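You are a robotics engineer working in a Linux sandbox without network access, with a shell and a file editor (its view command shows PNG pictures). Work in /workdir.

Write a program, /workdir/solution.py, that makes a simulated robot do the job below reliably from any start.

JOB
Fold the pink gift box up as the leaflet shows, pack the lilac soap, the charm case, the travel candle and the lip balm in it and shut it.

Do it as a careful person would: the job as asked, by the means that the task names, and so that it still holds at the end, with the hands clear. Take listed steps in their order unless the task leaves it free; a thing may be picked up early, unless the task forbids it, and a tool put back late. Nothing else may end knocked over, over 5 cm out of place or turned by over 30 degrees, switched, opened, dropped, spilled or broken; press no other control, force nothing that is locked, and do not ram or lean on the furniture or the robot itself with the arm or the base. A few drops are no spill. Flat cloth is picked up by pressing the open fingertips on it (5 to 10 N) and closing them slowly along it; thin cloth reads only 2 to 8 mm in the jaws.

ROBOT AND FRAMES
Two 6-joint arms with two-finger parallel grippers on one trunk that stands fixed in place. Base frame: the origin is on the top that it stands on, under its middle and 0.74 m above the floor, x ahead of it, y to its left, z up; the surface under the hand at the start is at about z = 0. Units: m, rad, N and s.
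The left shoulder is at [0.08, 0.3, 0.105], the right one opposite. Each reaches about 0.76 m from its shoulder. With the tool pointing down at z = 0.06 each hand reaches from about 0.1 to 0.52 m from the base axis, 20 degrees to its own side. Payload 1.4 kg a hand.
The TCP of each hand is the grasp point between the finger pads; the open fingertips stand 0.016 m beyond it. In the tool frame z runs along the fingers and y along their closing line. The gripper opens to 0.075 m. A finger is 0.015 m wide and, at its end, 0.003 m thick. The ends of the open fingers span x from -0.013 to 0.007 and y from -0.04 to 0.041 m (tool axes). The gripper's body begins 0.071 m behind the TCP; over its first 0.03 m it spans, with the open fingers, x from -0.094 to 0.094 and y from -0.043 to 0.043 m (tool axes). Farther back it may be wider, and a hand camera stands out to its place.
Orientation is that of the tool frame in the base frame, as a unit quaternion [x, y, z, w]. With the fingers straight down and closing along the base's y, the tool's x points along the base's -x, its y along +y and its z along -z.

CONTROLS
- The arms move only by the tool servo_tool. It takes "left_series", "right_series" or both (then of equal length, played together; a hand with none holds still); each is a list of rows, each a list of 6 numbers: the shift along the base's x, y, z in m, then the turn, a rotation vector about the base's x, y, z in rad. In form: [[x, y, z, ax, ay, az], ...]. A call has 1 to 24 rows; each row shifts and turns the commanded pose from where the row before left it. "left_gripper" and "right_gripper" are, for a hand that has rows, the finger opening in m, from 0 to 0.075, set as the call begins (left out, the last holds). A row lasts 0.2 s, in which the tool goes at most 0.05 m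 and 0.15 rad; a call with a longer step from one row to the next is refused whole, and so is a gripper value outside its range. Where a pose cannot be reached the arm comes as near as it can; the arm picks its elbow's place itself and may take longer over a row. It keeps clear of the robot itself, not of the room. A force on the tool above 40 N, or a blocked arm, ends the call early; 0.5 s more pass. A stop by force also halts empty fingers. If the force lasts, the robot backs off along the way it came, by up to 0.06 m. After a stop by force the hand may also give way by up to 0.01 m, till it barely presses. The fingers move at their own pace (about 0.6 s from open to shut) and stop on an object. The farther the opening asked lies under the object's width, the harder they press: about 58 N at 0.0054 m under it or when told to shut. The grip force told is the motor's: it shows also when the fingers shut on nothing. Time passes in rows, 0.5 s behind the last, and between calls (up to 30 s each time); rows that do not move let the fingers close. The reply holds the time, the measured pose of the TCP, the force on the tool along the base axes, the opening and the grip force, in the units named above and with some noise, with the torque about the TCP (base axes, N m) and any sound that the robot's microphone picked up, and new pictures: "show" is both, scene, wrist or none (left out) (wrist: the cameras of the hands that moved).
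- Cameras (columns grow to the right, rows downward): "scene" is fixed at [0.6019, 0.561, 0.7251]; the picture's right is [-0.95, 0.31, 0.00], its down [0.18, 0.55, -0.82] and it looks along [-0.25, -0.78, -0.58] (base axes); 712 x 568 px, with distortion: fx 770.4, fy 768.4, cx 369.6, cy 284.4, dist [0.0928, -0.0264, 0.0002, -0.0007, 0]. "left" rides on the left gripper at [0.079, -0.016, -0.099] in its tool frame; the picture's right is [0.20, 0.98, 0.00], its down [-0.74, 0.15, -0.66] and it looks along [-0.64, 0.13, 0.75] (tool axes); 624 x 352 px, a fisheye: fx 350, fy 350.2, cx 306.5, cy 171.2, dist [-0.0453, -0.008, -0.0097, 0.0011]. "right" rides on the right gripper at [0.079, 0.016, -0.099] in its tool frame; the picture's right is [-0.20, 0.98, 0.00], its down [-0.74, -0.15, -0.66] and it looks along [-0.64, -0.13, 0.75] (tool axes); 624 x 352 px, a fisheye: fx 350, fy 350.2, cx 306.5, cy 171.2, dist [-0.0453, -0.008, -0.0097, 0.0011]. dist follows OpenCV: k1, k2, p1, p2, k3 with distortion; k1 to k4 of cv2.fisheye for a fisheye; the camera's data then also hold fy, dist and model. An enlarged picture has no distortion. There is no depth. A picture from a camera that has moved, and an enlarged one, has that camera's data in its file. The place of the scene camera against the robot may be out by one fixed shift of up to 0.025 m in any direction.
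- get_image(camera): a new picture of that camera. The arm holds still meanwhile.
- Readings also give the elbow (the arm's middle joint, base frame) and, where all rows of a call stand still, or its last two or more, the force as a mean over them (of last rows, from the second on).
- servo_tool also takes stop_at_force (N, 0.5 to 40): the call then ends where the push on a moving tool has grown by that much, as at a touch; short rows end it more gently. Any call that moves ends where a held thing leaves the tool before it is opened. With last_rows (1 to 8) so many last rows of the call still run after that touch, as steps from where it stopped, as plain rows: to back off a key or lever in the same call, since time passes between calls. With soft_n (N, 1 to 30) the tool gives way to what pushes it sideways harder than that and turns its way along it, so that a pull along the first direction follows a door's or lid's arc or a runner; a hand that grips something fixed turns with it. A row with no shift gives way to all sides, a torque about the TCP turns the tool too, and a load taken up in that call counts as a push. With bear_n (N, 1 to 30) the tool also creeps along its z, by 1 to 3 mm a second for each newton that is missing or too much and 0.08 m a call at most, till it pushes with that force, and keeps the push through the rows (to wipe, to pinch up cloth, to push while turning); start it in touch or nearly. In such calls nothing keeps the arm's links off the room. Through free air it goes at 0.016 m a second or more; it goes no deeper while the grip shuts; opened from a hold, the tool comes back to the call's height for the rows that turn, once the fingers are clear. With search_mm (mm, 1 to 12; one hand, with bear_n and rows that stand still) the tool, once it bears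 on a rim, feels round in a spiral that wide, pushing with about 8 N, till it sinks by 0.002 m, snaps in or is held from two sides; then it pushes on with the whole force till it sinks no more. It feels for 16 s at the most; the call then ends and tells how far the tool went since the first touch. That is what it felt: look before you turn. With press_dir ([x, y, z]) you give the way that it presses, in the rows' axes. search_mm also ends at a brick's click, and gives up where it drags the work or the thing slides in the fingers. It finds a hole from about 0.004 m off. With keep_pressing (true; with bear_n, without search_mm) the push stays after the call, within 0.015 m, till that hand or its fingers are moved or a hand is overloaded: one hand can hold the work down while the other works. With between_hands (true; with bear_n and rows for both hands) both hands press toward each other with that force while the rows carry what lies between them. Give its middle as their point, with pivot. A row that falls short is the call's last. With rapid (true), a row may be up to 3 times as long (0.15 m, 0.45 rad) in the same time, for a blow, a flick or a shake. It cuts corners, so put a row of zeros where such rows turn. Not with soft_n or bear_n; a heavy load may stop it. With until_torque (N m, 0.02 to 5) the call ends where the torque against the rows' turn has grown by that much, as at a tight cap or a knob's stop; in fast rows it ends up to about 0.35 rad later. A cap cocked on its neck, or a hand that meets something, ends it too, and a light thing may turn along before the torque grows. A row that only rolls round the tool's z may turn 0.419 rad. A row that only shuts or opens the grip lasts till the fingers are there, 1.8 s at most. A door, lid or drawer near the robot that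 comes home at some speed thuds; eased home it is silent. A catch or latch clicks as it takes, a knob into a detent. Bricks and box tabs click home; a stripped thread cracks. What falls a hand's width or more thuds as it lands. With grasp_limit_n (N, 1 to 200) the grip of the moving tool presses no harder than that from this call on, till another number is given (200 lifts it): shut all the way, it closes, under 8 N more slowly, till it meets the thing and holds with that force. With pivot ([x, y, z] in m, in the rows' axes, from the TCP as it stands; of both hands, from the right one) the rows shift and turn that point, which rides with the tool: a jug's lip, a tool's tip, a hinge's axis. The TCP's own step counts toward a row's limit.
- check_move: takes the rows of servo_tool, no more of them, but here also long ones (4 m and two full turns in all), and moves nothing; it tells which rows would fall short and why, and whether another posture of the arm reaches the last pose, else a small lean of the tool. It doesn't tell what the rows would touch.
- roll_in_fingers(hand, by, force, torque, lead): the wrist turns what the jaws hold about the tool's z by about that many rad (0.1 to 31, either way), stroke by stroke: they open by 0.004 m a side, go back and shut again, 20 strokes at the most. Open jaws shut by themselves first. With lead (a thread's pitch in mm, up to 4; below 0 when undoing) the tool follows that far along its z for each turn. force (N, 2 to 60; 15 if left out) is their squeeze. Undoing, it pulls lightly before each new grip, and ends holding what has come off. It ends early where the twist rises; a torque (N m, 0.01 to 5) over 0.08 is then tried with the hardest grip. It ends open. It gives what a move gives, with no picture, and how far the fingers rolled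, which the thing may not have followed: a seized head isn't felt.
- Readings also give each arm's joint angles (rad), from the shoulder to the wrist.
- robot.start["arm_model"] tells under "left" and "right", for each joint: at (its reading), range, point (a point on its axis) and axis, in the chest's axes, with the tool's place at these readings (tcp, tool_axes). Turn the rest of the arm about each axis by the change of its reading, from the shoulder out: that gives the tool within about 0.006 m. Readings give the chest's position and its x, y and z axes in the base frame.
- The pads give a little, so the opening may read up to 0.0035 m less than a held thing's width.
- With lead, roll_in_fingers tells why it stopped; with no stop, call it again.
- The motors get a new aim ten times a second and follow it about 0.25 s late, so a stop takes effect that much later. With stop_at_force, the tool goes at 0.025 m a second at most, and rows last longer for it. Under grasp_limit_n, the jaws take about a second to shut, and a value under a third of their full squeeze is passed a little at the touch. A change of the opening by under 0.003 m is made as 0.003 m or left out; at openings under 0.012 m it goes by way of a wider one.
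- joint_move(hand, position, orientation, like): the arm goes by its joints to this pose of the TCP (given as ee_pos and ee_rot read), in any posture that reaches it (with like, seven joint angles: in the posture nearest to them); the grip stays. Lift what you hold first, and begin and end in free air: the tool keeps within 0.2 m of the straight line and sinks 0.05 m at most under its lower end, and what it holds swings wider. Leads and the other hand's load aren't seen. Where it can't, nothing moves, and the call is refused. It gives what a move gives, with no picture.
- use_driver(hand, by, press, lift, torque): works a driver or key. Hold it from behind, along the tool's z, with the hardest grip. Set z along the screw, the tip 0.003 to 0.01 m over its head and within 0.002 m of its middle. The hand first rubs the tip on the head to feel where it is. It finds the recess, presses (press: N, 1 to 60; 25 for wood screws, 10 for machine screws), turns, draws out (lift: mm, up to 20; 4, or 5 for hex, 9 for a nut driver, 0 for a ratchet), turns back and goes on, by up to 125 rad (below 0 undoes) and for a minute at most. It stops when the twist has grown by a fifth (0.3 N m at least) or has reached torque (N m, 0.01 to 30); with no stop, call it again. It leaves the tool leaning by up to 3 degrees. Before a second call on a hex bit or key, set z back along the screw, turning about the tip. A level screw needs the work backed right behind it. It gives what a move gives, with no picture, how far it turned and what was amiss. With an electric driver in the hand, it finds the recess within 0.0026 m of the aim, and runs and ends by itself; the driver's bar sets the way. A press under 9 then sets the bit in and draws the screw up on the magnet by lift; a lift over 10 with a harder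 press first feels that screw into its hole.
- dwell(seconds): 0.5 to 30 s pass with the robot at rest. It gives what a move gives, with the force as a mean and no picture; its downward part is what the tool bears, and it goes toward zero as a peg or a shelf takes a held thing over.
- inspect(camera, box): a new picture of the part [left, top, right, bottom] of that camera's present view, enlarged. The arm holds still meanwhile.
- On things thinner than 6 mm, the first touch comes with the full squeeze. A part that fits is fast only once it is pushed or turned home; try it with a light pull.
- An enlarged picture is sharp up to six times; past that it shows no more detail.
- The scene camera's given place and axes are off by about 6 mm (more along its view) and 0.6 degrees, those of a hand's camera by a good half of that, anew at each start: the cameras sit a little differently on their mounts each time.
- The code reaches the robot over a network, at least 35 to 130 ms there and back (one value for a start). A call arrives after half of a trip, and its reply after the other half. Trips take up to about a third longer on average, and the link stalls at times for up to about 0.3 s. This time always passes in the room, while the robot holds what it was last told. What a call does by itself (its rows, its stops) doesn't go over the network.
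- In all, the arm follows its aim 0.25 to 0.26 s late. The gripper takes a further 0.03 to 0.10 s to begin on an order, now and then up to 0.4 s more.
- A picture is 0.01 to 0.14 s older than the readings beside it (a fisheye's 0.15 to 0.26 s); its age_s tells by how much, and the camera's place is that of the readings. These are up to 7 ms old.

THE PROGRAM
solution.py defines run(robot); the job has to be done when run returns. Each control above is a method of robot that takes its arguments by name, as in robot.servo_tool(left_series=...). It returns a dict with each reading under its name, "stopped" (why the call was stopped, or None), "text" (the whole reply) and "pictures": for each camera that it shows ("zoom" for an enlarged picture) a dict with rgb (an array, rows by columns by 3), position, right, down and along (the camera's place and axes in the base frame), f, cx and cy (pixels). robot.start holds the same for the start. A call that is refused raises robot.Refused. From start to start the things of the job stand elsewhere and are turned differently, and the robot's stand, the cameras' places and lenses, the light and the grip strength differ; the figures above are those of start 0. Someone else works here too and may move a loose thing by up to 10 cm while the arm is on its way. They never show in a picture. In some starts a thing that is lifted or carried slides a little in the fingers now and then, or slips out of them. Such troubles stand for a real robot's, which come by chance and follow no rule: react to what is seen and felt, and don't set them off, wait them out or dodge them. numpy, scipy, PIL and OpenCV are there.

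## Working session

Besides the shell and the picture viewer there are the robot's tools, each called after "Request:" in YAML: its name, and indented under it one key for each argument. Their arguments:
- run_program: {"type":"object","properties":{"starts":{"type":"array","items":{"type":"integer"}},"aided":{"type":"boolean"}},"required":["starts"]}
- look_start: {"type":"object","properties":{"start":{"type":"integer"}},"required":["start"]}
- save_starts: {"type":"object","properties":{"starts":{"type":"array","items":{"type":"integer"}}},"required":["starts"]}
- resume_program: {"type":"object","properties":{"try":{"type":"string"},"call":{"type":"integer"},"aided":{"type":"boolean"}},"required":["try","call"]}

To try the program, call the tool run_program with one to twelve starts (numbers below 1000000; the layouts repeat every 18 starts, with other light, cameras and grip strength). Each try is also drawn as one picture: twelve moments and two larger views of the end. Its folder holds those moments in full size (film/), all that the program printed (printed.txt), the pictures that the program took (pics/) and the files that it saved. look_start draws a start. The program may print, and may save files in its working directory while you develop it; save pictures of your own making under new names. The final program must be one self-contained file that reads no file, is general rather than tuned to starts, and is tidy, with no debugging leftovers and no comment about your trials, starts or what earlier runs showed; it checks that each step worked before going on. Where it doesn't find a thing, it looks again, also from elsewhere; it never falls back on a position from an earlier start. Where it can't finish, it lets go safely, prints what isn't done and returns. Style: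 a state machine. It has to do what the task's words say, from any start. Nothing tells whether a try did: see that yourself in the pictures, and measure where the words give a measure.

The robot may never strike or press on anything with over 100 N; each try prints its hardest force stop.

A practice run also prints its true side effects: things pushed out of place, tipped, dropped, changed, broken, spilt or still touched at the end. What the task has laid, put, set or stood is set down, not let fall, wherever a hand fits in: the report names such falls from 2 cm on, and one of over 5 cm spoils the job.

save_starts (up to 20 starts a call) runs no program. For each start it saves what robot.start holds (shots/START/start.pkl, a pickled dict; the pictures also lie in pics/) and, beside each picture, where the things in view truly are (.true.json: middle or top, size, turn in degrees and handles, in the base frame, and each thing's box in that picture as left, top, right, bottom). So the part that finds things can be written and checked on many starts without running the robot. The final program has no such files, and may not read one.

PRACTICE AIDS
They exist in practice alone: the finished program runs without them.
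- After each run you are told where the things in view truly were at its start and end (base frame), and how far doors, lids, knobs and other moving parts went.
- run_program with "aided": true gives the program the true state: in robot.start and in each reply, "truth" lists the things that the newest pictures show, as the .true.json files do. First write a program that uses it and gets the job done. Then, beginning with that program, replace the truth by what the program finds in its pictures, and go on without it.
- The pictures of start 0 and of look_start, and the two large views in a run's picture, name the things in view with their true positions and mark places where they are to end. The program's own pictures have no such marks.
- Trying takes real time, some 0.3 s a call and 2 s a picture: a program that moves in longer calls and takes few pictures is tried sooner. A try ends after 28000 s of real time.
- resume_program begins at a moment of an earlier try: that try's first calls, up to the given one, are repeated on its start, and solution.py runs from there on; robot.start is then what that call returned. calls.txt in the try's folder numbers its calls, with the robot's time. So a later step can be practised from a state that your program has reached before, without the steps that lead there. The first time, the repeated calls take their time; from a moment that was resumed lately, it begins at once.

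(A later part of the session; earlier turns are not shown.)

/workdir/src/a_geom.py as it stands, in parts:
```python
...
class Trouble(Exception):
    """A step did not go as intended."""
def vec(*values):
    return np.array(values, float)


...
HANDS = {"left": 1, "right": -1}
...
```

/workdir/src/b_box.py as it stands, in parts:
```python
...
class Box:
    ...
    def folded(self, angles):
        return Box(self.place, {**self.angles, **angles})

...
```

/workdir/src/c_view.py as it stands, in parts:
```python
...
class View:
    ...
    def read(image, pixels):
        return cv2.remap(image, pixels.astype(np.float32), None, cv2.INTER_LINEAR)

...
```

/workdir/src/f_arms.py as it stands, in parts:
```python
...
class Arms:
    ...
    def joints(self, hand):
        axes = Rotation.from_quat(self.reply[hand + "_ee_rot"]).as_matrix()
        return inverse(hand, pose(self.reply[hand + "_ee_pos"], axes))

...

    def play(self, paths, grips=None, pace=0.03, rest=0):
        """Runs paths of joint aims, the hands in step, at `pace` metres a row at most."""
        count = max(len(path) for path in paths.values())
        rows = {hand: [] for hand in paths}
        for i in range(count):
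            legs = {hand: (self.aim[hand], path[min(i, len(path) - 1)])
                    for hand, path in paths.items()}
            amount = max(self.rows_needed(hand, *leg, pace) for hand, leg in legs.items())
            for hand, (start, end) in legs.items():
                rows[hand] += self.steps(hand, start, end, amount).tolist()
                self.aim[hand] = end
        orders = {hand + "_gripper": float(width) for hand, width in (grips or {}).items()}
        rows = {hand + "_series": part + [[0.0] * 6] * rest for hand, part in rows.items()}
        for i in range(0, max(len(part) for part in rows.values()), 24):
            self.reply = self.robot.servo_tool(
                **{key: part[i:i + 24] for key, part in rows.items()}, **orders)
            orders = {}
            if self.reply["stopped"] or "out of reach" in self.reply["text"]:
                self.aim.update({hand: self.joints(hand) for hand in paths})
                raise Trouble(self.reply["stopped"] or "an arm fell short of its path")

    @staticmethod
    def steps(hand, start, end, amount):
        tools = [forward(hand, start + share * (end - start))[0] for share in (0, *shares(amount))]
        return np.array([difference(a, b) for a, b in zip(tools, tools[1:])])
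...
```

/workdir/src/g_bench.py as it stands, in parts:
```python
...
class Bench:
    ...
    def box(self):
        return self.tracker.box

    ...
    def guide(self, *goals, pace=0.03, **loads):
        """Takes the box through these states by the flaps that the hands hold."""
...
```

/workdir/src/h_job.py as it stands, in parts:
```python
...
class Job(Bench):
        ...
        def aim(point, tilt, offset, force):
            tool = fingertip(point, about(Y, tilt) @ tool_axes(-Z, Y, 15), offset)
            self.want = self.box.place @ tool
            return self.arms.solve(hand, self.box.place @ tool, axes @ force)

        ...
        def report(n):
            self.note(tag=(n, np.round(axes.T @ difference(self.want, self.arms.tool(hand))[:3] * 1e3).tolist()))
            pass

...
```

```bash
cd /workdir && cat src/g_bench.py src/h_job.py src/z_dev.py mkdev
```

```text
# ---------------------------------------------------------------- handling the box

LOOKOUT = vec(-0.2, -0.03, 1.85, 1.15, -1.03, -1.7)
STAND_BY = vec(-0.05, 0.1, 1.65, 1.2, 0, 0)


def mirrored(hand, posture):
    return posture * vec(HANDS[hand], 1, 1, 1, HANDS[hand], HANDS[hand])


def edge_grip(name, radius, camera_side, offset, lean):
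    """A grip across a flap's free edge: the flap, and the tool's pose on the flat blank."""
    panel = PANELS[name]
    return name, pose(panel.hinge + radius * panel.outward + offset * camera_side,
                      tool_axes(-panel.outward, camera_side, lean))


def on(box, grip):
    return box.frames[grip[0]] @ grip[1]


class Bench:
    """Looking at the box, holding it down, gripping its flaps and moving them."""

    def __init__(self, robot):
        self.robot, self.tracker = robot, Tracker()
        self.arms = Arms(robot, self.tracker)
        self.grips, self.balance = {}, {}

    @property
    def box(self):
        return self.tracker.box

    def picture(self, camera):
        joints = self.arms.joints(camera) if camera in HANDS else None
        view = View(camera, self.robot.get_image(camera=camera)["pictures"][camera], joints,
                    self.balance.get(camera))
        self.balance[camera] = view.balance
        self.tracker.correct(view)
        return view

    def glance(self, hand):
        return self.tracker.fit(self.picture(hand))

    def pose_arms(self, hands, posture):
        self.arms.play({hand: self.arms.route(hand, mirrored(hand, posture), self.clearance())
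                        for hand in hands}, dict.fromkeys(hands, OPEN), 0.048, rest=1)

    def look(self, *hands):
        self.pose_arms(hands, LOOKOUT)
        for hand in hands:
            self.glance(hand)

    def clearance(self):
        return max(0.06, self.box.corners()[:, 2].max() + 0.025)

    def stand_by(self, hand):
        self.pose_arms([hand], STAND_BY)

    def pressing(self, hand, point, tilt=12):
        along = about(X, -tilt * HANDS[hand]) @ -Z
        return fingertip(point * (1, 1, 0) + CARD * Z, tool_axes(along, about(Z, -15 * HANDS[hand]) @ -X, 10))

    def press(self, spots, force=6.0, tilt=12):
        """Sets the shut fingers on points of flat card and keeps them pressing."""
        tools = {hand: self.pressing(hand, point, tilt) for hand, point in spots.items()}
        self.arms.travel({hand: pose(0.02 * Z) @ tool for hand, tool in tools.items()},
                         dict.fromkeys(tools, 0), self.clearance())
        self.arms.play({hand: [self.arms.solve(hand, tool), self.arms.solve(hand, tool, -force * Z)]
                        for hand, tool in tools.items()}, pace=0.015)

    def rise(self, *hands, height=0.05, grip=None):
        """Takes the load off the hands and lifts them straight up."""
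        self.arms.play({hand: [self.arms.joints(hand)]
                        + self.arms.line(hand, pose(height * Z) @ self.arms.tool(hand))
                        for hand in hands}, grip and dict.fromkeys(hands, grip))

    def drag(self, spots, place, force=6.0):
        """Slides the blank to a place under fingertips that press on it."""
        self.press(spots, force)
        stages, paths = self.box.stages(self.box.placed(place)), {}
        for hand, spot in spots.items():
            points = [spot] + [apply(box.place @ invert(self.box.place), spot) for box in stages]
            paths[hand] = [self.arms.solve(hand, self.pressing(hand, end),
                                           force * (0.55 * (end - start) / (norm(end - start) + 1e-3) - Z))
                           for start, end in zip(points, points[1:])]
        self.arms.play(paths, pace=0.02)
        self.rise(*spots, height=0.03)
        self.tracker.expect(stages[-1], 0.02)

    def take(self, grips, shape, opening=0.044, run_in=0.04, sink=0.0):
        """Slides open jaws over the edges of low flaps, as they lie in `shape`."""
        tools = {hand: pose(-sink * Z) @ on(shape, grip) for hand, grip in grips.items()}
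        ready = {hand: pose(run_in * shape.place[:3, :3] @ PANELS[grips[hand][0]].outward) @ tool
                 for hand, tool in tools.items()}
        self.arms.travel(ready, dict.fromkeys(grips, opening), self.clearance())
        self.arms.settle(ready)
        self.arms.play({hand: self.arms.line(hand, tool) for hand, tool in tools.items()},
                       pace=0.02)

    def take_from_above(self, hand, grip, opening=0.04):
        """Grips an upright flap."""
        tool = on(self.box, grip)
        self.arms.travel({hand: tool @ pose(-0.05 * Z)}, {hand: opening}, self.clearance())
        self.arms.move(hand, tool, pace=0.02)
        self.clamp({hand: grip}, self.box)

    def clamp(self, grips, shape):
        """Shuts the jaws on flaps, and checks that there is card between them."""
        self.arms.play({hand: [self.arms.solve(hand, on(shape, grip))]
                        for hand, grip in grips.items()}, dict.fromkeys(grips, 0), rest=2)
        self.grips.update(grips)
        self.tracker.expect(shape)
        self.check_grips()

    def check_grips(self):
        for hand, (name, _) in self.grips.items():
            if self.arms.width(hand) < 0.001:
                raise Trouble(f"the {hand} hand does not hold the {name} panel")

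    def guide(self, *goals, pace=0.03, **loads):
        """Takes the box through these states by the flaps that the hands hold."""
        stages = [box for start, goal in zip((self.box, *goals), goals)
                  for box in start.stages(goal)]
        loads = {**dict.fromkeys(HANDS, ("base", 0)), **loads}
        self.arms.play({hand: [self.arms.solve(hand, on(box, grip),
                                               loads[hand][1] * box.frames[loads[hand][0]][:3, 2])
                               for box in stages]
                        for hand, grip in self.grips.items()}, pace=pace)
        self.tracker.expect(goals[-1])
        self.check_grips()

    def flatten(self, hand, force=12.0):
        """Folds the held flap right over, and presses it flat with the outer fingertip."""
        grip = name, tool = self.grips.pop(hand)
        spot = apply(tool, TIP * Z) - CARD / 2 * Z

        def push(angle, pitch, opening, force):
            point = apply(self.box.folded({name: angle}).frames[name], spot)
            axes = on(self.box.folded({name: pitch}), grip)[:3, :3]
            return self.arms.solve(hand, fingertip(point, axes, -tool[2, 1] * opening / 2), -force * Z)

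        for opening, steps in ((0, [(135, 135, 4)]), (0.014, [(138, 125, 4), (140, 115, 4)]),
                               (0.022, [(145, 100, 5)]), (0.032, [(160, 85, 6), (180, 80, force)]),
                               (0.032, [(170, 80, 3), (150, 80, 2), (120, 80, 0)])):
            self.arms.play({hand: [push(angle, pitch, opening, load) for angle, pitch, load in steps]},
                           {hand: opening}, 0.012)
            self.note()
            if OPT.get('z'): self.zoomat(spot * (1, 1, 0) - 0.04 * PANELS[name].outward + 0.02 * Z, 0.12)
        self.rise(hand, grip=0.05)
        self.tracker.expect(self.box.folded({name: 90}), 0.015, [name])

    def release(self, hand, opening=0.04, way=0.04):
        """Opens the jaws and draws them off the flap."""
        name, _ = self.grips.pop(hand)
        self.arms.grip({hand: opening})
        self.arms.move(hand, self.arms.tool(hand) @ pose(-way * Z))
        self.tracker.expect(self.box, loose=[name])


# ---------------------------------------------------------------- the job

class Job(Bench):

    def carry_gift(self, hand, source, target):
        self.arms.travel({hand: pose(0.05 * Z) @ source}, {hand: OPEN}, self.clearance())
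        self.arms.move(hand, source, pace=0.02)
        self.arms.grip({hand: 0})
        self.arms.travel({hand: pose(0.015 * Z) @ target}, height=0.06)
        self.arms.move(hand, target, pace=0.01)
        self.arms.grip({hand: OPEN})
        self.rise(hand)

    def centre_blank(self):
        for _ in range(3):
            if abs(self.box.centre[1]) < 0.09:
                break
            hand = "left" if self.box.centre[1] > 0 else "right"
            self.drag({hand: apply(self.box.place, -0.03 * X)},
                      lying(max(self.box.centre[0], 0.28), 0, self.box.heading))
            self.look(*HANDS)
        return "overhang"

    def overhang(self):
        goal = lying(self.edge - 0.022, 0, 0)
        for _ in range(6):
            miss = difference(self.box.place, goal)
            if abs(miss[0]) + 0.12 * abs(miss[5]) < 0.028 and abs(miss[1]) < 0.03:
                return "fold_sides"
            middle = apply(self.box.place, -0.04 * X)
            self.drag({hand: middle + 0.1 * s * turn(-miss[3:] / 2) @ Y for hand, s in HANDS.items()}, goal)
            self.look(*HANDS)
        raise Trouble("the blank does not come to the table's edge")

    def fold_sides(self):
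        grips = {hand: edge_grip("side" + TAG[s], 0.033, -X, -0.088, 22) for hand, s in HANDS.items()}
        shape = self.box.folded({"side+": 25, "side-": 25})
        self.take(grips, shape, sink=0.007)
        self.clamp(grips, shape.raised(0.002))
        for hand, s in HANDS.items():
            side = "side" + TAG[s]
            if s > 0:
                shape = self.box.placed(lying(0.3, 0, 0))
                self.guide(shape.folded({"side+": 65, "side-": 65}).raised(0.002), shape.folded({"side+": 30, "side-": 30}))
            grip = edge_grip(side, 0.04, -X, 0.0, 15)
            self.arms.grip({hand: 0.02})
            self.arms.move(hand, on(self.box, grip))
            self.clamp({hand: grip}, self.box)
            self.note()
            if s > 0:
                self.arms.grip({"right": 0.02})
                grip = edge_grip("side-", 0.04, -X, 0.0, 15)
                self.arms.move("right", on(self.box, grip))
                self.clamp({"right": grip}, self.box)
            self.guide(self.box.placed(lying(0.3, 0.03 * s, -8 * s)).folded({side: 135}))
            self.flatten(hand)
            self.stand_by(hand)
            self.note()
        self.look(*HANDS)
        return "fold_ears"

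    def fold_ear(self, hand, name):
        panel, s = PANELS[name], HANDS[hand]
        grip = name, fingertip(panel.hinge + 0.038 * panel.outward, tool_axes(-s * Y, -panel.outward))
        ease = {a: self.arms.ease(hand, on(self.box.folded({name: a}), grip)) for a in range(0, 176, 5)}
        first = min(a for a in ease if ease[a] > 0.15)
        tool = pose(on(self.box, grip)[:3, 3], on(self.box.folded({name: first}), grip)[:3, :3])
        self.arms.travel({hand: tool @ pose(-0.04 * Z)}, {hand: 0.04}, self.clearance())
        self.arms.move(hand, tool, pace=0.02)
        self.clamp({hand: grip}, self.box.folded({name: first}))
        self.note(tag=first)
        self.guide(self.box.folded({name: max(a for a in ease if ease[a] > 0)}))
        self.note()
        self.guide(self.box.folded({name: 95}))
        self.release(hand)
        self.tracker.expect(self.box.folded({name: 85}), 0.015, [name])
        self.look(hand)

    def fold_ears(self):
        for hand, s in HANDS.items():
            self.stand_by(OTHER[hand])
            for end in ("back", "front"):
                self.fold_ear(hand, end + " ear" + TAG[s])
        return "take_front"

    def take_front(self):
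        wall = edge_grip("side-", 0.033, -X, 0.04, 28)
        self.take_from_above("right", wall)
        flat = self.box.placed(lying(0.27, 0.05, 70)).folded({"side-": 80})
        tipped = flat.placed(flat.place @ motion(vec(0, 0, 0, rad(-18), 0, 0), 0.11 * Y)).folded({"side-": 75})
        self.guide(flat.raised(0.004), tipped)
        self.note()
        grips = {"left": edge_grip("inner", 0.03, Y, 0.015, 20)}
        shape = flat.folded({"front": 25})
        self.take(grips, shape, run_in=0.05)
        self.guide(flat)
        self.clamp(grips, shape)
        self.note()
        return "raise_front"

    def raise_front(self):
        self.guide(self.box.folded({"front": 80, "side-": 76}), right=("base", -10), left=("front", 3))
        self.note()
        self.guide(self.box.folded({"side-": 94}), self.box.folded({"side-": 94, "front": 92}), right=("base", -12), left=("front", 3.5))
        self.note()
        self.guide(self.box.folded({"front": 50}), right=("base", -14))
        self.release("left")
        self.note()
        self.glance("left")
        return "roll_front"

    def roll_front(self):
        hand, opening = "left", 0.038
        axes = self.box.place[:3, :3]

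        def aim(point, tilt, offset, force):
            tool = fingertip(point, about(Y, tilt) @ tool_axes(-Z, Y, 15), offset)
            self.want = self.box.place @ tool
            return self.arms.solve(hand, self.box.place @ tool, axes @ force)

        def push(front, roll, force, gap=0.0):
            frame = Box(lying(0, 0, 0), {"front": front, "top": roll / 2, "inner": roll / 2}).frames["inner"]
            return aim(apply(frame, vec(0.142, 0.015, -CARD / 2 - gap)), 25, -opening / 2 - 0.002,
                       force * (frame[:3, 2] - 0.5 * np.sin(rad(roll)) * X))

        def report(n):
            self.note(tag=(n, np.round(axes.T @ difference(self.want, self.arms.tool(hand))[:3] * 1e3).tolist()))
            pass

        start = self.box.angles["front"]
        if start < 30:
            raise Trouble("the front wall is not up")
        self.arms.play({hand: self.arms.route(hand, push(start, 8, 0, 0.03), self.clearance())}, {hand: opening})
        self.arms.play({hand: [push(a, 10, 2.5 * (a - start) / (90 - start)) for a in np.linspace(start, 90, 5)]}, pace=0.02)
        report(0)
        for rolls in ((25, 40, 55), (70, 85, 95)):
            self.arms.play({hand: [push(90, a, 3.5) for a in rolls]}, pace=0.012)
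            report(rolls[-1])
        for width, height, tilt in ((0.036, 0.028, 10), (0.033, 0.02, 0), (0.024, 0.02, 0), (0.017, 0.02, 0), (0.0125, 0.018, 0), (0.0125, 0.008, 0), (0.006, 0.01, 0)):
            self.arms.play({hand: [aim(vec(0.0682, 0.015, height), tilt, width / 2, vec(-4, 0, -3))]}, {hand: width}, 0.012, rest=1)
            report(width)
        self.arms.play({hand: [aim(vec(0.0633, 0.015, 0.024), 0, 0, ORIGIN)]}, {hand: 0.035})
        self.note()
        self.rise("left")
        self.note()
        self.glance("left")
        return "fold_wings"

    def fold_wings(self):
        return "done"

    def note(self, *cameras):
        pass


import builtins,pickle,base64,traceback,time
_f=open('out.txt','w')
def say(*a): builtins.print(*a,file=_f,flush=True)
class Spy:
    def __init__(s,r): s.r=r; s.start=r.start; s.Refused=r.Refused; s.n=CALL0; s.log=[]; s.true=None; s.T={}; s.clock=0; s.see(r.start)
    def see(s,r):
        if r.get('truth'):
            s.true=truebox(r['truth'],s.true); s.T.update({t['name']:t for t in r['truth']})
        s.clock=r.get('clock',s.clock)
    def __getattr__(s,name):
        def call(**k):
            r=getattr(s.r,name)(**k); s.n+=1; s.see(r)
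            s.log.append((s.n,name,k,{a:b for a,b in r.items() if a!='pictures'}))
            if name in('servo_tool','dwell'):
                for l in r['text'].split('\n'):
                    if not any(w in l[:22] for w in ('clock','ee_pos','ee_rot','wrist_force','moment','grip_width','grasp_force','joint angles','elbow:','chest','joints allow','mean force','stops so far','stopped in')): say('  >>',s.n,l)
            return r
        return call
def plain(b): return b and (b.place,b.angles)
class Dev(Job):
    def __init__(s,robot):
        super().__init__(robot); s.looks=[]; s.snaps=[]; s.scene=None
    def note(s,*cams,tag=''):
        r=s.arms.reply
        say('  ',s.robot.n,tag,boxstr(s.robot.true),'| w %.1f %.1f'%(r['left_grip_width']*1e3,r['right_grip_width']*1e3),'F',*[np.round(r[h+'_wrist_force']).astype(int).tolist() for h in HANDS])
        for c in cams:
            if c=='zoom': s.zoom()
            else: s.robot.get_image(camera=c)
    def zoom(s,half=0.16,u=0.0):
        s.scene=s.scene or s.picture('scene'); P=apply((s.robot.true or s.box).place,vec(u,0,0.02)); c=s.scene.project(P); w=half*s.scene.lens['f']/norm(P-s.scene.eye)
        b=[int(x) for x in (max(0,c[0]-w),max(0,c[1]-w*.8),min(712,c[0]+w),min(568,c[1]+w*.8))]
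        if b[2]-b[0]>30 and b[3]-b[1]>30: s.robot.inspect(camera='scene',box=b)
    def glance(s,hand):
        v=s.picture(hand); t=s.tracker
        s.looks.append(dict(n=s.robot.n,cam=hand,joints=v.joints,guess=plain(t.box),true=plain(s.robot.true),errors=t.errors.copy(),spread=t.spread.copy(),state=s.state))
        t.box=s.robot.true; t.forget(t.PLACE,six(0.0005,0.2)); t.forget(t.FOLDS,rad(np.ones(14)*0.5))
        q=t.fit(v,(40,30,20,12,8,5,3)); t.box=s.robot.true
        return q
    def survey(s):
        s.edge=0.425; s.tracker.box=s.robot.true
        for h in HANDS: s.glance(h)
        s.arms.play({h:[vec(-0.1*k,-0.35,1.55,1.45,-0.7*k,-1.57*k)] for h,k in HANDS.items()},pace=0.048,rest=1)
        for h in HANDS: s.glance(h)
        s.look(*HANDS)
        for n,h,spot in (('lilac soap','right',(0.24,-0.43)),('charm case','right',(0.33,-0.43)),('travel candle','left',(0.3,0.48))):
            t=s.robot.T[n]; p=vec(*t['centre'][:2],0.024); a0=bearing(shoulder(h)-p); per=180 if 'soap' in n else 90
            a=a0+(t['yaw']+90-a0+per/2)%per-per/2
            s.carry_gift(h,pose(p,tool_axes(-Z,about(Z,a)@X)),pose(vec(*spot,0.025),tool_axes(-Z,shoulder(h)-vec(*spot,0))))
        s.look(*HANDS)
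        return 'centre_blank'
def run(robot):
    spy=Spy(robot); j=Dev(spy); j.state='survey'
    if SNAP:
        d=pickle.loads(base64.b64decode(SNAP)); j.arms.aim=d.pop('aim'); j.tracker.errors=d.pop('errors'); j.tracker.spread=d.pop('spread'); j.tracker.box=Box(*d.pop('box')); t=d.pop('true'); spy.true=t and Box(*t); spy.T=d.pop('T'); j.__dict__.update(d)
        j.state=FIRST or j.state
    try:
        while j.state not in('done',LAST):
            say('==',j.state,'call',spy.n,'t %.0f'%spy.clock,boxstr(spy.true))
            j.snaps.append((spy.n,pickle.dumps({**{k:v for k,v in j.__dict__.items() if k not in('robot','tracker','arms','looks','snaps','scene')},'aim':dict(j.arms.aim),'errors':j.tracker.errors,'spread':j.tracker.spread,'box':plain(j.box),'true':plain(spy.true),'T':spy.T})))
            j.state=getattr(j,j.state)()
        j.snaps.append((spy.n,pickle.dumps({**{k:v for k,v in j.__dict__.items() if k not in('robot','tracker','arms','looks','snaps','scene')},'aim':dict(j.arms.aim),'errors':j.tracker.errors,'spread':j.tracker.spread,'box':plain(j.box),'true':plain(spy.true),'T':spy.T})))
    except Exception: say(traceback.format_exc(-4)[-700:])
    say('== END',j.state,'call',spy.n,'t %.0f'%spy.clock,boxstr(spy.true))
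    try: j.zoom()
    finally: pickle.dump(dict(log=spy.log,looks=j.looks,snaps=j.snaps),open('log.pkl','wb'))
def zoomat(s,P,half):
    s.scene=s.scene or s.picture('scene'); P=apply((s.robot.true or s.box).place,vec(*P)); c=s.scene.project(P); w=half*s.scene.lens['f']/norm(P-s.scene.eye)
    s.robot.inspect(camera='scene',box=[int(x) for x in (max(0,c[0]-w),max(0,c[1]-w*.8),min(712,c[0]+w),min(568,c[1]+w*.8))])
Dev.zoomat=zoomat
#!/usr/bin/env python3
"""mkdev [last=STATE] [from=RUN:STATE[:k]] [first=STATE] [extra=file]"""
import sys,glob,pickle,base64,py_compile
o=dict(a.split('=') for a in sys.argv[1:]); snap='';n=0
if 'from' in o:
    r,st,*k=o['from'].split(':'); d=sorted(glob.glob(f'/workdir/runs/{r}*'))[-1]
    n,b=[(n,b) for n,b in pickle.load(open(d+'/log.pkl','rb'))['snaps'] if pickle.loads(b)['state']==st][int(k[0]) if k else 0]
    snap=base64.b64encode(b).decode(); print('resume',d.split('/')[-1],'call',n)
s=''.join(open(f).read() for f in sorted(glob.glob('/workdir/src/[a-h]_*.py'))+['/workdir/src/y_truth.py'])
s+=f"CALL0={n}; FIRST={o.get('first')!r}; LAST={o.get('last')!r}; SNAP={snap!r}; OPT={o!r}\n"+open('/workdir/src/z_dev.py').read()
if 'extra' in o: s+=open(o['extra']).read()
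open('/workdir/solution.py','w').write(s); py_compile.compile('/workdir/solution.py',doraise=True)
```

```bash
cd /workdir && cat src/y_truth.py dry.py plan.py lg.py show.py out dev.py; ls runs; cat runs/037*/out.txt; cat runs/036*/out.txt
```

```text
np.set_printoptions(precision=4,suppress=True,linewidth=190)
NAMES={'front wall':'front','wall top':'top','inner wall':'inner','back wall':'back','lid':'lid','lid flap':'tuck'}
for _a,_t in (('right','+'),('left','-')): NAMES.update({_a+' side':'side'+_t,_a+' front ear':'front ear'+_t,_a+' back ear':'back ear'+_t,_a+' lid wing':'wing'+_t})
SHORT={n:(''.join(w[0] for w in n.split())+n[-1] if n[-1] in '+-' else n[:2]) for n in CREASES}
def truebox(things,old=None):
    T={t['name'].replace('pink gift box ',''):t for t in things}
    ang={**(old.angles if old else {}),**{NAMES[n]:x['now'] for n,x in T.items() if n in NAMES}}
    m=Box(np.eye(4),ang); A=[];B=[]
    for n,x in T.items():
        if n in NAMES:
            c=PANELS[NAMES[n]].parent; ok=True
            while c!='base': ok&=c in [NAMES[k] for k in T if k in NAMES]; c=PANELS[c].parent
            if ok:
                p,ax=m.hinge(NAMES[n]); A+=[p+ax*.04,p-ax*.04]; B+=[x['pivot']+vec(*x['axis'])*.04,x['pivot']-vec(*x['axis'])*.04]
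    if len(A)<4:
        t=T.get('pink gift box')
        return Box(lying(*t['centre'][:2],t['yaw']-90),ang) if t else old and old.folded(ang)
    A=np.array(A);B=np.array(B); R=Rotation.align_vectors(B-B.mean(0),A-A.mean(0))[0].as_matrix(); c=B.mean(0)-R@A.mean(0)
    if R[2,2]>0.99993 and c[2]<0.0028: return Box(lying(c[0],c[1],bearing(R[:,0])),ang)
    return Box(pose(c,R),ang)
def boxstr(b,th=2.5):
    if b is None: return 'none'
    R=b.place[:3,:3]; s='(%d,%d,%d) h%.0f'%(*np.round(b.centre*1e3),b.heading)
    if R[2,2]<0.9999: s+=' nose%+.0f roll%+.0f'%(deg(np.arcsin(R[2,0])),deg(np.arcsin(R[2,1])))
    return s+' '+' '.join('%s%s%.0f'%(SHORT[n],'' if n[-1] in '+-' and a>0 else '=',a) for n,a in b.angles.items() if abs(a)>th)
# kinematic dry run of solution.py (dev build): python3 dry.py [start]
import sys,os,numpy as np; sys.path.insert(0,'/workdir'); from util import load,truth
os.chdir('/workdir/tmp'); G={}; exec(compile(open('/workdir/solution.py').read(),'/workdir/solution.py','exec'),G); globals().update({k:v for k,v in G.items() if k[0]!='_'})
exec(open('/workdir/guard.py').read())
OWN={('motor','mast'):.062,('body','mast'):.045,('cam','mast'):.045,('wrist','mast'):.066,('motor','upper'):.094,('motor','foot'):.11,('body','upper'):.09,('body','foot'):.105,('cam','upper'):.065,('cam','foot'):.068}
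st=int(sys.argv[1]) if len(sys.argv)>1 else 15
class Fake:
    Refused=KeyError
    def __init__(s):
        s.start=load(st); s.start['truth']=list(truth(st).values()); s.t=0; s.w={h:.075 for h in HANDS}; s.low=9
        s.T={h:pose(s.start[h+'_ee_pos'],Rotation.from_quat(s.start[h+'_ee_rot']).as_matrix()) for h in HANDS}
        if SNAP: s.T={h:forward(h,q)[0] for h,q in pickle.loads(base64.b64decode(SNAP))['aim'].items()}; s.start.pop('truth')
    def rep(s):
        r=dict(stopped=None,text='clock',clock=s.t)
        for h in HANDS: r.update({h+'_ee_pos':s.T[h][:3,3],h+'_ee_rot':Rotation.from_matrix(s.T[h][:3,:3]).as_quat(),h+'_grip_width':max(s.w[h],.0021),h+'_wrist_force':[0,0,0]})
        return r
    def dwell(s,seconds): s.t+=seconds; return s.rep()
    def get_image(s,camera): return dict(pictures=s.start['pictures'])
    def inspect(s,**k): return {}
    def servo_tool(s,**k):
        n=max(len(k.get(h+'_series',())) for h in HANDS); W={}
        for i in range(n):
            for h in HANDS:
                s.w[h]=k.get(h+'_gripper',s.w[h])
                if h+'_series' not in k: continue
                row=np.array(k[h+'_series'][i]); assert norm(row[:3])<=.05 and norm(row[3:])<=.15,row
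                s.T[h]=motion(row,s.T[h][:3,3])@s.T[h]; q=inverse(h,s.T[h])
                if slack(q)<0.02: W['tight',h]=q.round(2)
                for kk,d in own(h,q).items():
                    if d<OWN[kk]: W[h,kk]=round(min(float(d),W.get((h,kk),9)),3)
            R=dict(motor=.04,body=.025,cam=.025,wrist=.05,fore=.04)
            for kk,d in dists(*[inverse(h,s.T[h]) for h in HANDS]).items():
                d=float(d-R[kk[0]]-R[kk[1]])
                if d<0.025: W[kk]=round(min(d,W.get(kk,9)),3)
        if W: G['say']('   warn',[f.name for f in traceback.extract_stack()[3:-3]],W)
        s.t+=.6+.2*n; return s.rep()
G['Dev'].glance=lambda s,h:1.0; G['Dev'].zoomat=G['Dev'].note=lambda s,*a,**k:None
G['run'](Fake()); print(open('out.txt').read())
exec(open('/workdir/dev.py').read()); exec(open('/workdir/guard.py').read())
import itertools
OWN={('motor','mast'):.062,('body','mast'):.045,('cam','mast'):.045,('wrist','mast'):.066,('motor','upper'):.094,('motor','foot'):.11,('body','upper'):.09,('body','foot'):.105,('cam','upper'):.065,('cam','foot'):.068}
RR=dict(motor=.04,body=.025,cam=.025,wrist=.05,fore=.04)
def margin(tools):
    "tools: dict hand->pose. gives (joint slack rad, clearance m, what)"
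    Q={h:inverse(h,T) for h,T in tools.items()}; sl=min(slack(q) for q in Q.values())
    if sl<-0.05: return sl,0,''
    c=[(d-OWN[k],k) for h,q in Q.items() for k,d in own(h,q).items()]
    if len(Q)==2: c+=[(d-RR[k[0]]-RR[k[1]],k) for k,d in dists(Q['left'],Q['right']).items()]
    return (sl,*min(c))
def worst(seq):
    sl=min(slack(inverse(h,T)) for t in seq for h,T in t.items())
    if sl<-0.05: return round(float(sl),2),0,''
    m=[margin(t) for t in seq]; c=min((x[1],x[2]) for x in m)
    return round(float(sl),2),round(float(c[0]),3),c[1]
# lg.py RUN a b [hand]: print log lines
exec(open('/workdir/dev.py').read())
d=sorted(glob.glob('/workdir/runs/'+sys.argv[1].strip('.')+'*'))[-1]; L=pickle.load(open(d+'/log.pkl','rb')); b=None
for n,name,k,r in L['log']:
    if r.get('truth'): b=truebox(r['truth'],b)
    if int(sys.argv[2])<=n<=int(sys.argv[3]) and name=='servo_tool':
        for h in HANDS:
            if h+'_series' in k: print(n,h[0],len(k[h+'_series']),(np.array(r[h+'_ee_pos'])*1e3).round().astype(int),'F',np.round(r[h+'_wrist_force']).astype(int),'w%.1f'%(r[h+'_grip_width']*1e3),end=' ')
        print(boxstr(b) if len(sys.argv)>4 else '')
import sys,glob,cv2,numpy as np
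# show.py run [cols] [width] [sel...]
r=sorted(glob.glob('/workdir/runs/*'))[-1] if sys.argv[1]=='.' else sorted(glob.glob(f'/workdir/runs/{sys.argv[1]}*'))[-1]
cols=int(sys.argv[2]); W=int(sys.argv[3])
f=[x for x in sorted(glob.glob(r+'/pics/*.png'),key=lambda s:int(s.split('/')[-1].split('_')[0])) if '/000_' not in x]
if len(sys.argv)>5: f=[x for x in f if sys.argv[5] in x]
if len(sys.argv)>4:
    s=eval('np.s_['+sys.argv[4]+']'); f=[f[i] for i in s] if isinstance(s,tuple) else f[s]
z=[]
H=max(int(W*cv2.imread(x).shape[0]/cv2.imread(x).shape[1]) for x in f)
for x in f:
    a=cv2.imread(x); a=cv2.resize(a,(W,int(W*a.shape[0]/a.shape[1])),interpolation=cv2.INTER_AREA); a=(255*(a/255.)**0.8).astype(np.uint8)
    o=np.zeros((H,W,3),np.uint8); o[:len(a)]=a; cv2.putText(o,x.split('/')[-1][:-4],(4,16),0,0.55,(0,255,255),1); o[:,-1]=255; o[-1]=255; z.append(o)
while len(z)%cols: z.append(z[0]*0)
cv2.imwrite('/workdir/tmp/a.png',np.vstack([np.hstack(z[k:k+cols]) for k in range(0,len(z),cols)])); print(r,len(f))
#!/bin/bash
cat $(ls -d /workdir/runs/*|tail -1)/out.txt | cut -c1-${1:-150}
import glob,json,pickle,sys,copy,os
sys.path.insert(0,'/workdir')
for f in sorted(glob.glob('/workdir/src/[a-h]_*.py')): exec(compile(open(f).read(),f,'exec'))
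from util import loadpic
exec(open('/workdir/src/y_truth.py').read())
def draw(view,box,match=None,s=2,col=(255,255,0),im=None):
    if im is None: im=cv2.resize(np.ascontiguousarray(np.asarray(view.lens['rgb'])[:,:,::-1]),None,fx=s,fy=s,interpolation=cv2.INTER_CUBIC)
    for n,F in (box.frames.items() if box else ()):
        o=PANELS[n].outline; P=apply(F,np.concatenate([np.linspace(a,b,int(norm(a-b)/0.004)+2) for a,b in zip(o,np.roll(o,-1,0))]))
        P=P+F[:3,2]*CARD/2*np.sign((view.eye-F[:3,3])@F[:3,2])
        for p in view.project(P)[~box.hides(view.eye,P)]: cv2.circle(im,(int((p[0]+.5)*s),int((p[1]+.5)*s)),1,col,-1)
    if match is not None:
        for p in match[3]: cv2.circle(im,(int((p[0]+.5)*s),int((p[1]+.5)*s)),1,(0,0,255),-1)
    return im
def sheet(ims,cols,W=None,f='/workdir/tmp/a.png'):
    W=W or ims[0].shape[1]; ims=[cv2.resize(a,(W,a.shape[0]*W//a.shape[1]),interpolation=cv2.INTER_AREA) for a in ims]; H=max(len(a) for a in ims)
    ims=[np.pad(a,((0,H-len(a)+2),(0,2),(0,0))) for a in ims]
    while len(ims)%cols: ims.append(ims[0]*0)
    cv2.imwrite(f,np.vstack([np.hstack(ims[k:k+cols]) for k in range(0,len(ims),cols)]))
002_start12
003_start5
004_start15
005_start15
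006_start15
007_start15
008_start15
009_start15
010_start15
011_start15
012_start15
013_start15
014_start15
015_start15
016_start15
017_start15
018_start15
019_start15
020_start15
021_start15
022_start21
022_start33
022_start34
023_start15
024_start15
024_start21
025_start15
026_start15
027_start15
028_start15
029_start15
030_start15
031_start15
032_start15
033_start15
034_start15
035_start15
036_start15
037_start15
== roll_front call 135 t 252 (267,46,2) h70 fr=38 s+70 fe+86 be+83 s-92 fe-88 be-81
   137 (0, [-1.0, 1.0, -2.0]) (267,46,2) h70 fr=90 to=5 in=4 s+70 fe+90 be+83 s-92 fe-90 be-81 | w 36.9 2.1 F [1, 3, 0] [0, 1, 16]
   138 (55, [-0.0, 2.0, 3.0]) (267,46,2) h70 fr=91 to=32 in=12 s+70 fe+100 be+83 s-92 fe-90 be-81 | w 36.9 2.1 F [3, 5, 5] [0, 0, 16]
   139 (95, [-0.0, 2.0, 9.0]) (267,46,2) h70 fr=91 to=59 in=12 s+76 fe+114 be+83 s-92 fe-90 be-81 | w 37.2 2.1 F [0, 3, 8] [0, 0, 16]
   140 (0.036, [-5.0, 0.0, 12.0]) (267,46,2) h70 fr=90 to=68 in=27 s+87 fe+118 be+83 s-92 fe-90 be-81 | w 36.9 2.1 F [0, 6, 9] [0, 0, 18]
   141 (0.033, [-6.0, 0.0, 20.0]) (267,46,2) h70 fr=90 to=67 in=41 s+92 fe+115 be+83 s-92 fe-90 be-81 | w 33.6 2.1 F [-2, 8, 16] [0, 0, 16]
   142 (0.024, [-8.0, -0.0, 20.0]) (267,46,2) h70 fr=91 to=50 in=66 s+92 fe+111 be+83 s-92 fe-90 be-81 | w 27.6 2.1 F [-2, 6, 16] [0, -1, 17]
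   143 (0.017, [-7.0, -0.0, 20.0]) (267,46,2) h70 fr=91 to=23 in=110 s+92 fe+101 be+83 s-92 fe-90 be-81 | w 18.0 2.1 F [0, 5, 17] [0, -1, 16]
Traceback (most recent call last):
  File "solution.py", line 991, in run
    j.state=getattr(j,j.state)()
            ~~~~~~~~~~~~~~~~~~^^
  File "solution.py", line 890, in roll_front
    self.arms.play({hand: [aim(vec(0.0682, 0.015, height), tilt, width / 2, vec(-4, 0, -3))]}, {hand: width}, 0.012, rest=1)
    ~~~~~~~~~~~~~~^^^^^^^^^^^^^^^^^^^^^^^^^^^^^^^^^^^^^^^^^^^^^^^^^^^^^^^^^^^^^^^^^^^^^^^^^^^^^^^^^^^^^^^^^^^^^^^^^^^^^^^^^^
  File "solution.py", line 539, in play
    raise Trouble(self.reply["stopped"] or "an arm fell short of its path")
<run_path>.Trouble: stopped in row 2 (left hand): the held thing left the tool; the commanded pose is now the measured one

== END roll_front call 144 t 265 (267,47,2) h71 fr=90 to=55 in=113 s+87 fe+90 be+83 s-92 fe-90 be-81
== raise_front call 128 t 243 (267,47,2) h70 fr=15 to=6 in=5 s+70 fe+85 be+83 s-80 fe-72 be-81
   129  (266,46,2) h71 fr=67 to=8 in=6 s+70 fe+85 be+83 s-76 fe-82 be-81 | w 2.1 2.1 F [2, 4, 2] [-1, 0, 9]
   130  (266,46,2) h71 fr=82 to=6 in=4 s+70 fe+86 be+83 s-92 fe-89 be-81 | w 2.1 2.1 F [-1, 5, 6] [1, 1, 13]
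   133  (267,46,2) h70 fr=38 s+70 fe+86 be+83 s-92 fe-88 be-81 | w 39.9 2.1 F [1, 0, 0] [0, -1, 18]
== roll_front call 134 t 251 (267,46,2) h70 fr=38 s+70 fe+86 be+83 s-92 fe-88 be-81
   136 (0, [-1.0, 2.0, -2.0]) (267,46,2) h70 fr=90 to=5 in=3 s+70 fe+90 be+83 s-92 fe-90 be-81 | w 36.9 2.1 F [2, 2, 0] [0, 0, 16]
   139 (55, [1.0, 2.0, 3.0]) (267,46,2) h70 fr=91 to=30 in=12 s+70 fe+100 be+83 s-92 fe-90 be-81 | w 36.9 2.1 F [3, 5, 4] [0, 0, 16]
   142 (95, [0.0, 2.0, 9.0]) (267,46,2) h70 fr=91 to=59 in=12 s+76 fe+114 be+83 s-92 fe-90 be-81 | w 37.2 2.1 F [0, 3, 8] [1, 0, 17]
   145 (0.036, [-5.0, 1.0, 12.0]) (267,46,2) h70 fr=90 to=68 in=26 s+86 fe+118 be+83 s-92 fe-90 be-81 | w 36.9 2.1 F [1, 6, 12] [1, 0, 15]
   148 (0.03, [-6.0, 0.0, 18.0]) (267,46,2) h70 fr=90 to=68 in=39 s+92 fe+114 be+83 s-92 fe-90 be-81 | w 30.6 2.1 F [-2, 7, 14] [0, 0, 16]
   151 (0.02, [-8.0, -0.0, 22.0]) (267,46,2) h71 fr=91 to=56 in=60 s+92 fe+110 be+83 s-92 fe-90 be-81 | w 24.3 2.1 F [-1, 5, 18] [0, 0, 17]
   154 (0.007, [-7.0, -0.0, 15.0]) (267,46,2) h71 fr=91 to=58 in=120 s+88 fe+90 be+83 s-92 fe-90 be-81 | w 8.4 2.1 F [-1, 5, 12] [0, 0, 17]
   157  (267,46,2) h71 fr=86 to=47 in=92 s+87 fe+89 be+83 s-92 fe-90 be-81 | w 35.4 2.1 F [-1, 0, 2] [0, 0, 16]
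   158  (267,46,2) h71 fr=52 to=36 in=63 s+72 fe+84 be+83 s-92 fe-90 be-81 | w 35.4 2.1 F [-1, 1, -2] [0, -1, 16]
== fold_wings call 159 t 267 (267,46,2) h71 fr=52 to=36 in=63 s+72 fe+84 be+83 s-92 fe-90 be-81
== END done call 159 t 267 (267,46,2) h71 fr=52 to=36 in=63 s+72 fe+84 be+83 s-92 fe-90 be-81
```

View /workdir/start0/pics/000_scene.png

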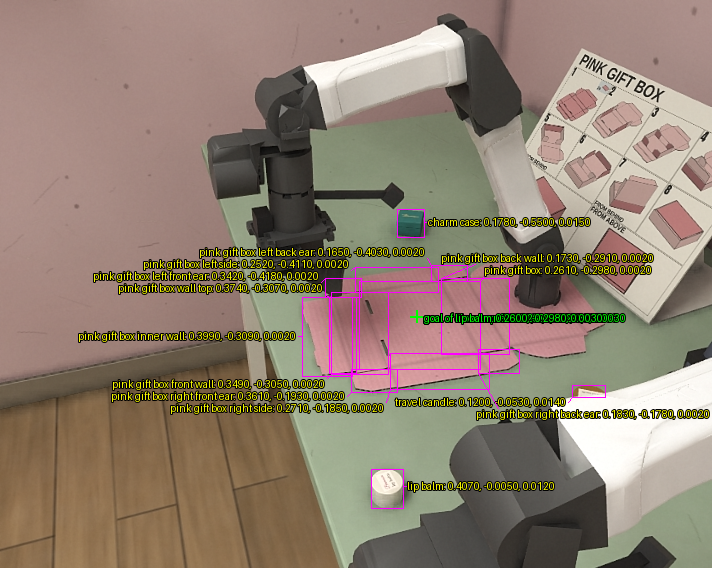

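```bash
cd /workdir && python3 - <<'E'
import re
s=open('src/f_arms.py').read()
s=s.replace('''            if self.reply["stopped"] or "out of reach" in self.reply["text"]:
                self.aim.update({hand: self.joints(hand) for hand in paths})
                raise Trouble(self.reply["stopped"] or "an arm fell short of its path")
''','''            if self.reply["stopped"] or "out of reach" in self.reply["text"]:
                self.aim.update({hand: self.joints(hand) for hand in paths})
                reason = self.reply["stopped"] or "an arm fell short of its path"
                if "left the tool" not in reason or count > 1:
                    raise Trouble(reason)
                return self.play(paths, grips, pace, rest)
''')
s=s.replace("def play(self, paths, grips=None, pace=0.03, rest=0):","def play(self, paths, grips=None, pace=0.03, rest=0, **options):")
s=s.replace('''for key, part in rows.items()}, **orders)''','''for key, part in rows.items()}, **orders, **options)''')
open('src/f_arms.py','w').write(s)
s=open('src/h_job.py').read()
s=s.replace('''(0.0125, 0.018, 0), (0.0125, 0.008, 0), (0.006, 0.01, 0)):
            self.arms.play({hand: [aim(vec(0.0682, 0.015, height), tilt, width / 2, vec(-4, 0, -3))]}, {hand: width}, 0.012, rest=1)
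            report(width)
''','''(0.0125, 0.018, 0), (0.0125, 0.014, 0)):
            self.arms.play({hand: [aim(vec(0.0682, 0.015, height), tilt, width / 2, vec(-4, 0, -3))]}, {hand: width}, 0.012, rest=1)
            report(width)
        self.arms.play({hand: [self.arms.aim[hand]]}, {hand: 0}, grasp_limit_n=10)
        report('lim')
        for f in (8, 14, 20):
            self.arms.play({hand: [aim(vec(0.0682, 0.015, 0.012), 0, 0.005, vec(-4, 0, -f))]}, pace=0.012, rest=1)
            report(f)
''')
open('src/h_job.py','w').write(s)
E
./mkdev from=036:roll_front
```

```text
resume 036_start15 call 134
```

Request:
resume_program:
  try: "036_start15"
  call: 134
  aided: true

```text
start 15: the program ran to its end; ended at 277 s after 21 calls; force stops 0; side effects: pamper box inner is still touched; pamper box left side is still touched; picture: runs/038_start15/film.png
truly, at the start (base frame, m): pink gift box middle [0.198, 0.074, 0.002], turned 91.0 degrees; lilac soap middle [0.235, -0.197, 0.013], turned -100.0 degrees; pink gift box inside top [0.197, 0.074, 0.003], turned 91.0 degrees; charm case middle [0.198, -0.108, 0.015], turned -169.0 degrees; travel candle middle [0.369, 0.265, 0.014], turned 104.0 degrees; lip balm middle [0.21, 0.448, 0.012], turned -155.0 degrees; pink gift box right front ear middle [0.286, 0.189, 0.002], turned to -0.0 degrees (shut 90.0, open 0.0); pink gift box inner wall middle [0.336, 0.078, 0.002], turned to 0.0 degrees (shut 90.0, open 0.0); pink gift box right side middle [0.196, 0.187, 0.002], turned to 0.0 degrees (shut 90.0, open 0.0); pink gift box wall top middle [0.311, 0.077, 0.002], turned to -0.0 degrees (shut 90.0, open 0.0); pink gift box front wall middle [0.287, 0.076, 0.002], turned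 to -0.0 degrees (shut 90.0, open 0.0); pink gift box left front ear middle [0.291, -0.036, 0.002], turned to -0.0 degrees (shut 90.0, open 0.0); pink gift box right back ear middle [0.108, 0.185, 0.002], turned to 0.0 degrees (shut 90.0, open 0.0); pink gift box left side middle [0.201, -0.039, 0.002], turned to 0.0 degrees (shut 90.0, open 0.0); pink gift box back wall middle [0.11, 0.072, 0.002], turned to -0.0 degrees (shut 90.0, open 0.0); pink gift box left back ear middle [0.113, -0.041, 0.002], turned to 0.0 degrees (shut 90.0, open 0.0)
truly, at the end (base frame, m): pink gift box middle [0.267, 0.05, 0.005], turned 160.0 degrees; lilac soap middle [0.245, -0.428, 0.013], turned -126.0 degrees; pink gift box inside top [0.266, 0.048, 0.007], turned 160.0 degrees; charm case middle [0.266, -0.248, 0.015], turned -172.0 degrees; travel candle middle [0.306, 0.473, 0.014], turned 128.0 degrees; lip balm middle [0.21, 0.448, 0.012], turned -155.0 degrees; pink gift box inner wall middle [0.284, 0.102, 0.055], turned to 71.0 degrees (shut 90.0, open 0.0); pink gift box wall top middle [0.292, 0.123, 0.052], turned to 34.5 degrees (shut 90.0, open 0.0); pink gift box left side middle [0.352, 0.019, 0.029], turned to 90.7 degrees (shut 90.0, open 0.0); pink gift box left back ear middle [0.307, -0.036, 0.026], turned to 80.7 degrees (shut 90.0, open 0.0); pink gift box front wall middle [0.291, 0.118, 0.028], turned to 72.8 degrees (shut 90.0, open 0.0); pink gift box right front ear middle [0.224, 0.134, 0.032], turned to 85.6 degrees (shut 90.0, open 0.0); pink gift box left front ear middle [0.348, 0.088, 0.03], turned to 88.8 degrees (shut 90.0, open 0.0); pink gift box right side middle [0.177, 0.082, 0.025], turned to 80.4 degrees (shut 90.0, open 0.0); pink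 gift box back wall middle [0.237, -0.033, 0.003], turned to 1.6 degrees (shut 90.0, open 0.0); pink gift box left lid wing middle [0.305, -0.149, 0.006], turned to 0.6 degrees (shut 90.0, open 0.0)
truly, parts that move: pink gift box right front ear turns from 90 (shut) to 0 (open) degrees: -0 at the start, -0 to 119 on the way, 85.6 at the end; pink gift box inner wall turns from 90 (shut) to 0 (open) degrees: 0 at the start, 0 to 120 on the way, 71 at the end; pink gift box right side turns from 90 (shut) to 0 (open) degrees: 0 at the start, 0 to 92.4 on the way, 80.4 at the end; pink gift box wall top turns from 90 (shut) to 0 (open) degrees: -0 at the start, -0 to 67.8 on the way, 34.5 at the end; pink gift box front wall turns from 90 (shut) to 0 (open) degrees: -0 at the start, -0 to 90.7 on the way, 72.8 at the end; pink gift box left front ear turns from 90 (shut) to 0 (open) degrees: -0 at the start, -0 to 90.2 on the way, 88.8 at the end; pink gift box right back ear turns from 90 (shut) to 0 (open) degrees: 0 at the start, 0 to 82.9 on the way, 82.9 at the end; pink gift box left side turns from 90 (shut) to 0 (open) degrees: 0 at the start, 0 to 92.1 on the way, 90.7 at the end
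```

```bash
cd /workdir && ./out 170
```

```text
== roll_front call 135 t 252 (267,46,2) h70 fr=38 s+70 fe+86 be+83 s-92 fe-88 be-81
   137 (0, [-1.0, 3.0, -2.0]) (267,46,2) h70 fr=90 to=5 in=3 s+70 fe+90 be+83 s-92 fe-90 be-81 | w 36.9 2.1 F [0, 1, -1] [1, -1, 15]
   138 (55, [2.0, 3.0, 3.0]) (267,46,2) h70 fr=91 to=30 in=12 s+70 fe+99 be+83 s-92 fe-90 be-81 | w 36.9 2.1 F [2, 5, 4] [0, 0, 17]
   139 (95, [0.0, 3.0, 8.0]) (267,46,2) h70 fr=91 to=61 in=12 s+76 fe+115 be+83 s-92 fe-90 be-81 | w 36.9 2.1 F [0, 3, 7] [0, 0, 17]
   140 (0.036, [-5.0, 1.0, 12.0]) (267,46,2) h70 fr=90 to=68 in=26 s+86 fe+119 be+83 s-92 fe-90 be-81 | w 36.9 2.1 F [-1, 6, 10] [0, 0, 16]
   141 (0.033, [-7.0, 1.0, 20.0]) (267,46,2) h70 fr=90 to=66 in=41 s+92 fe+117 be+83 s-92 fe-90 be-81 | w 34.2 2.1 F [-2, 7, 16] [1, 0, 16]
   142 (0.024, [-8.0, 0.0, 20.0]) (267,46,2) h70 fr=91 to=45 in=72 s+92 fe+112 be+83 s-92 fe-90 be-81 | w 27.6 2.1 F [-1, 6, 18] [0, 0, 17]
   143 (0.017, [-7.0, 0.0, 19.0]) (267,46,2) h70 fr=91 to=25 in=108 s+92 fe+100 be+83 s-92 fe-90 be-81 | w 18.3 2.1 F [-2, 6, 15] [1, -1, 17]
   145 (0.0125, [-7.0, -2.0, 9.0]) (267,46,2) h70 fr=91 to=56 in=113 s+87 fe+91 be+83 s-92 fe-90 be-81 | w 12.9 2.1 F [1, 3, 6] [0, -1, 1]
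   146 (0.0125, [-7.0, -2.0, 8.0]) (267,46,2) h70 fr=90 to=56 in=115 s+87 fe+90 be+83 s-92 fe-90 be-81 | w 12.9 2.1 F [0, 2, 6] [0, -1, 1]
   147 ('lim', [-5.0, -2.0, 6.0]) (267,46,2) h71 fr=91 to=58 in=120 s+88 fe+90 be+83 s-92 fe-90 be-81 | w 9.3 2.1 F [1, 3, 6] [0, -1, 2]
   148 (8, [-7.0, -2.0, 5.0]) (267,46,2) h71 fr=91 to=59 in=120 s+88 fe+90 be+83 s-92 fe-90 be-81 | w 9.3 2.1 F [1, 3, 9] [0, -1, 1]
   149 (14, [-7.0, -1.0, -4.0]) (267,46,2) h71 fr=91 to=60 in=119 s+88 fe+90 be+83 s-92 fe-90 be-81 | w 9.3 2.1 F [2, 2, 8] [0, -1, 2]
   150 (20, [-7.0, 0.0, -8.0]) (267,46,2) h71 fr=91 to=60 in=119 s+88 fe+90 be+83 s-92 fe-90 be-81 | w 9.0 2.1 F [3, 0, 15] [0, -1, 0]
   151  (271,53,4) h70 nose+2 roll-0 fr=86 to=46 in=94 s+87 fe+89 be+83 s-92 fe-90 be-81 | w 35.4 2.1 F [0, -3, 0] [1, -1, 0]
   152  (267,50,6) h70 nose+2 roll-1 fr=74 to=34 in=71 s+80 fe+86 be+83 s-91 fe-89 be-81 | w 34.2 2.1 F [-1, 0, 0] [-1, 0, 0]
== fold_wings call 153 t 276 (267,50,6) h70 nose+2 roll-1 fr=73 to=34 in=71 s+80 fe+86 be+83 s-91 fe-89 be-81
== END done call 153 t 276 (267,50,6) h70 nose+2 roll-1 fr=73 to=34 in=71 s+80 fe+86 be+83 s-91 fe-89 be-81
```

```bash
cd /workdir
python3 - <<'E'
s=open('src/f_arms.py').read()
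s=s.replace('''                self.aim.update({hand: self.joints(hand) for hand in paths})
                reason''','''                paths = {**{hand: [q] for hand, q in self.aim.items()}, **paths}
                self.aim = {hand: self.joints(hand) for hand in HANDS}
                reason''')
open('src/f_arms.py','w').write(s)
s=open('src/h_job.py').read()
s=s.replace('''        self.arms.play({hand: [self.arms.aim[hand]]}, {hand: 0}, grasp_limit_n=10)
        report('lim')
        for f in (8, 14, 20):
            self.arms.play({hand: [aim(vec(0.0682, 0.015, 0.012), 0, 0.005, vec(-4, 0, -f))]}, pace=0.012, rest=1)
            report(f)
''','').replace("(0.0125, 0.018, 0), (0.0125, 0.014, 0))","(0.0125, 0.016, 0), (0.008, 0.016, 0))")
s=s.replace("for a in range(0, 176, 5)}","for a in range(0, 121 if name == 'front ear+' else 176, 5)}")
s=s.replace("self.guide(self.box.folded({name: 95}))","self.guide(self.box.folded({name: 75 if name == 'front ear+' else 95}))")
open('src/h_job.py','w').write(s)
E
./mkdev from=026:fold_ears
```

```text
resume 026_start15 call 73
```

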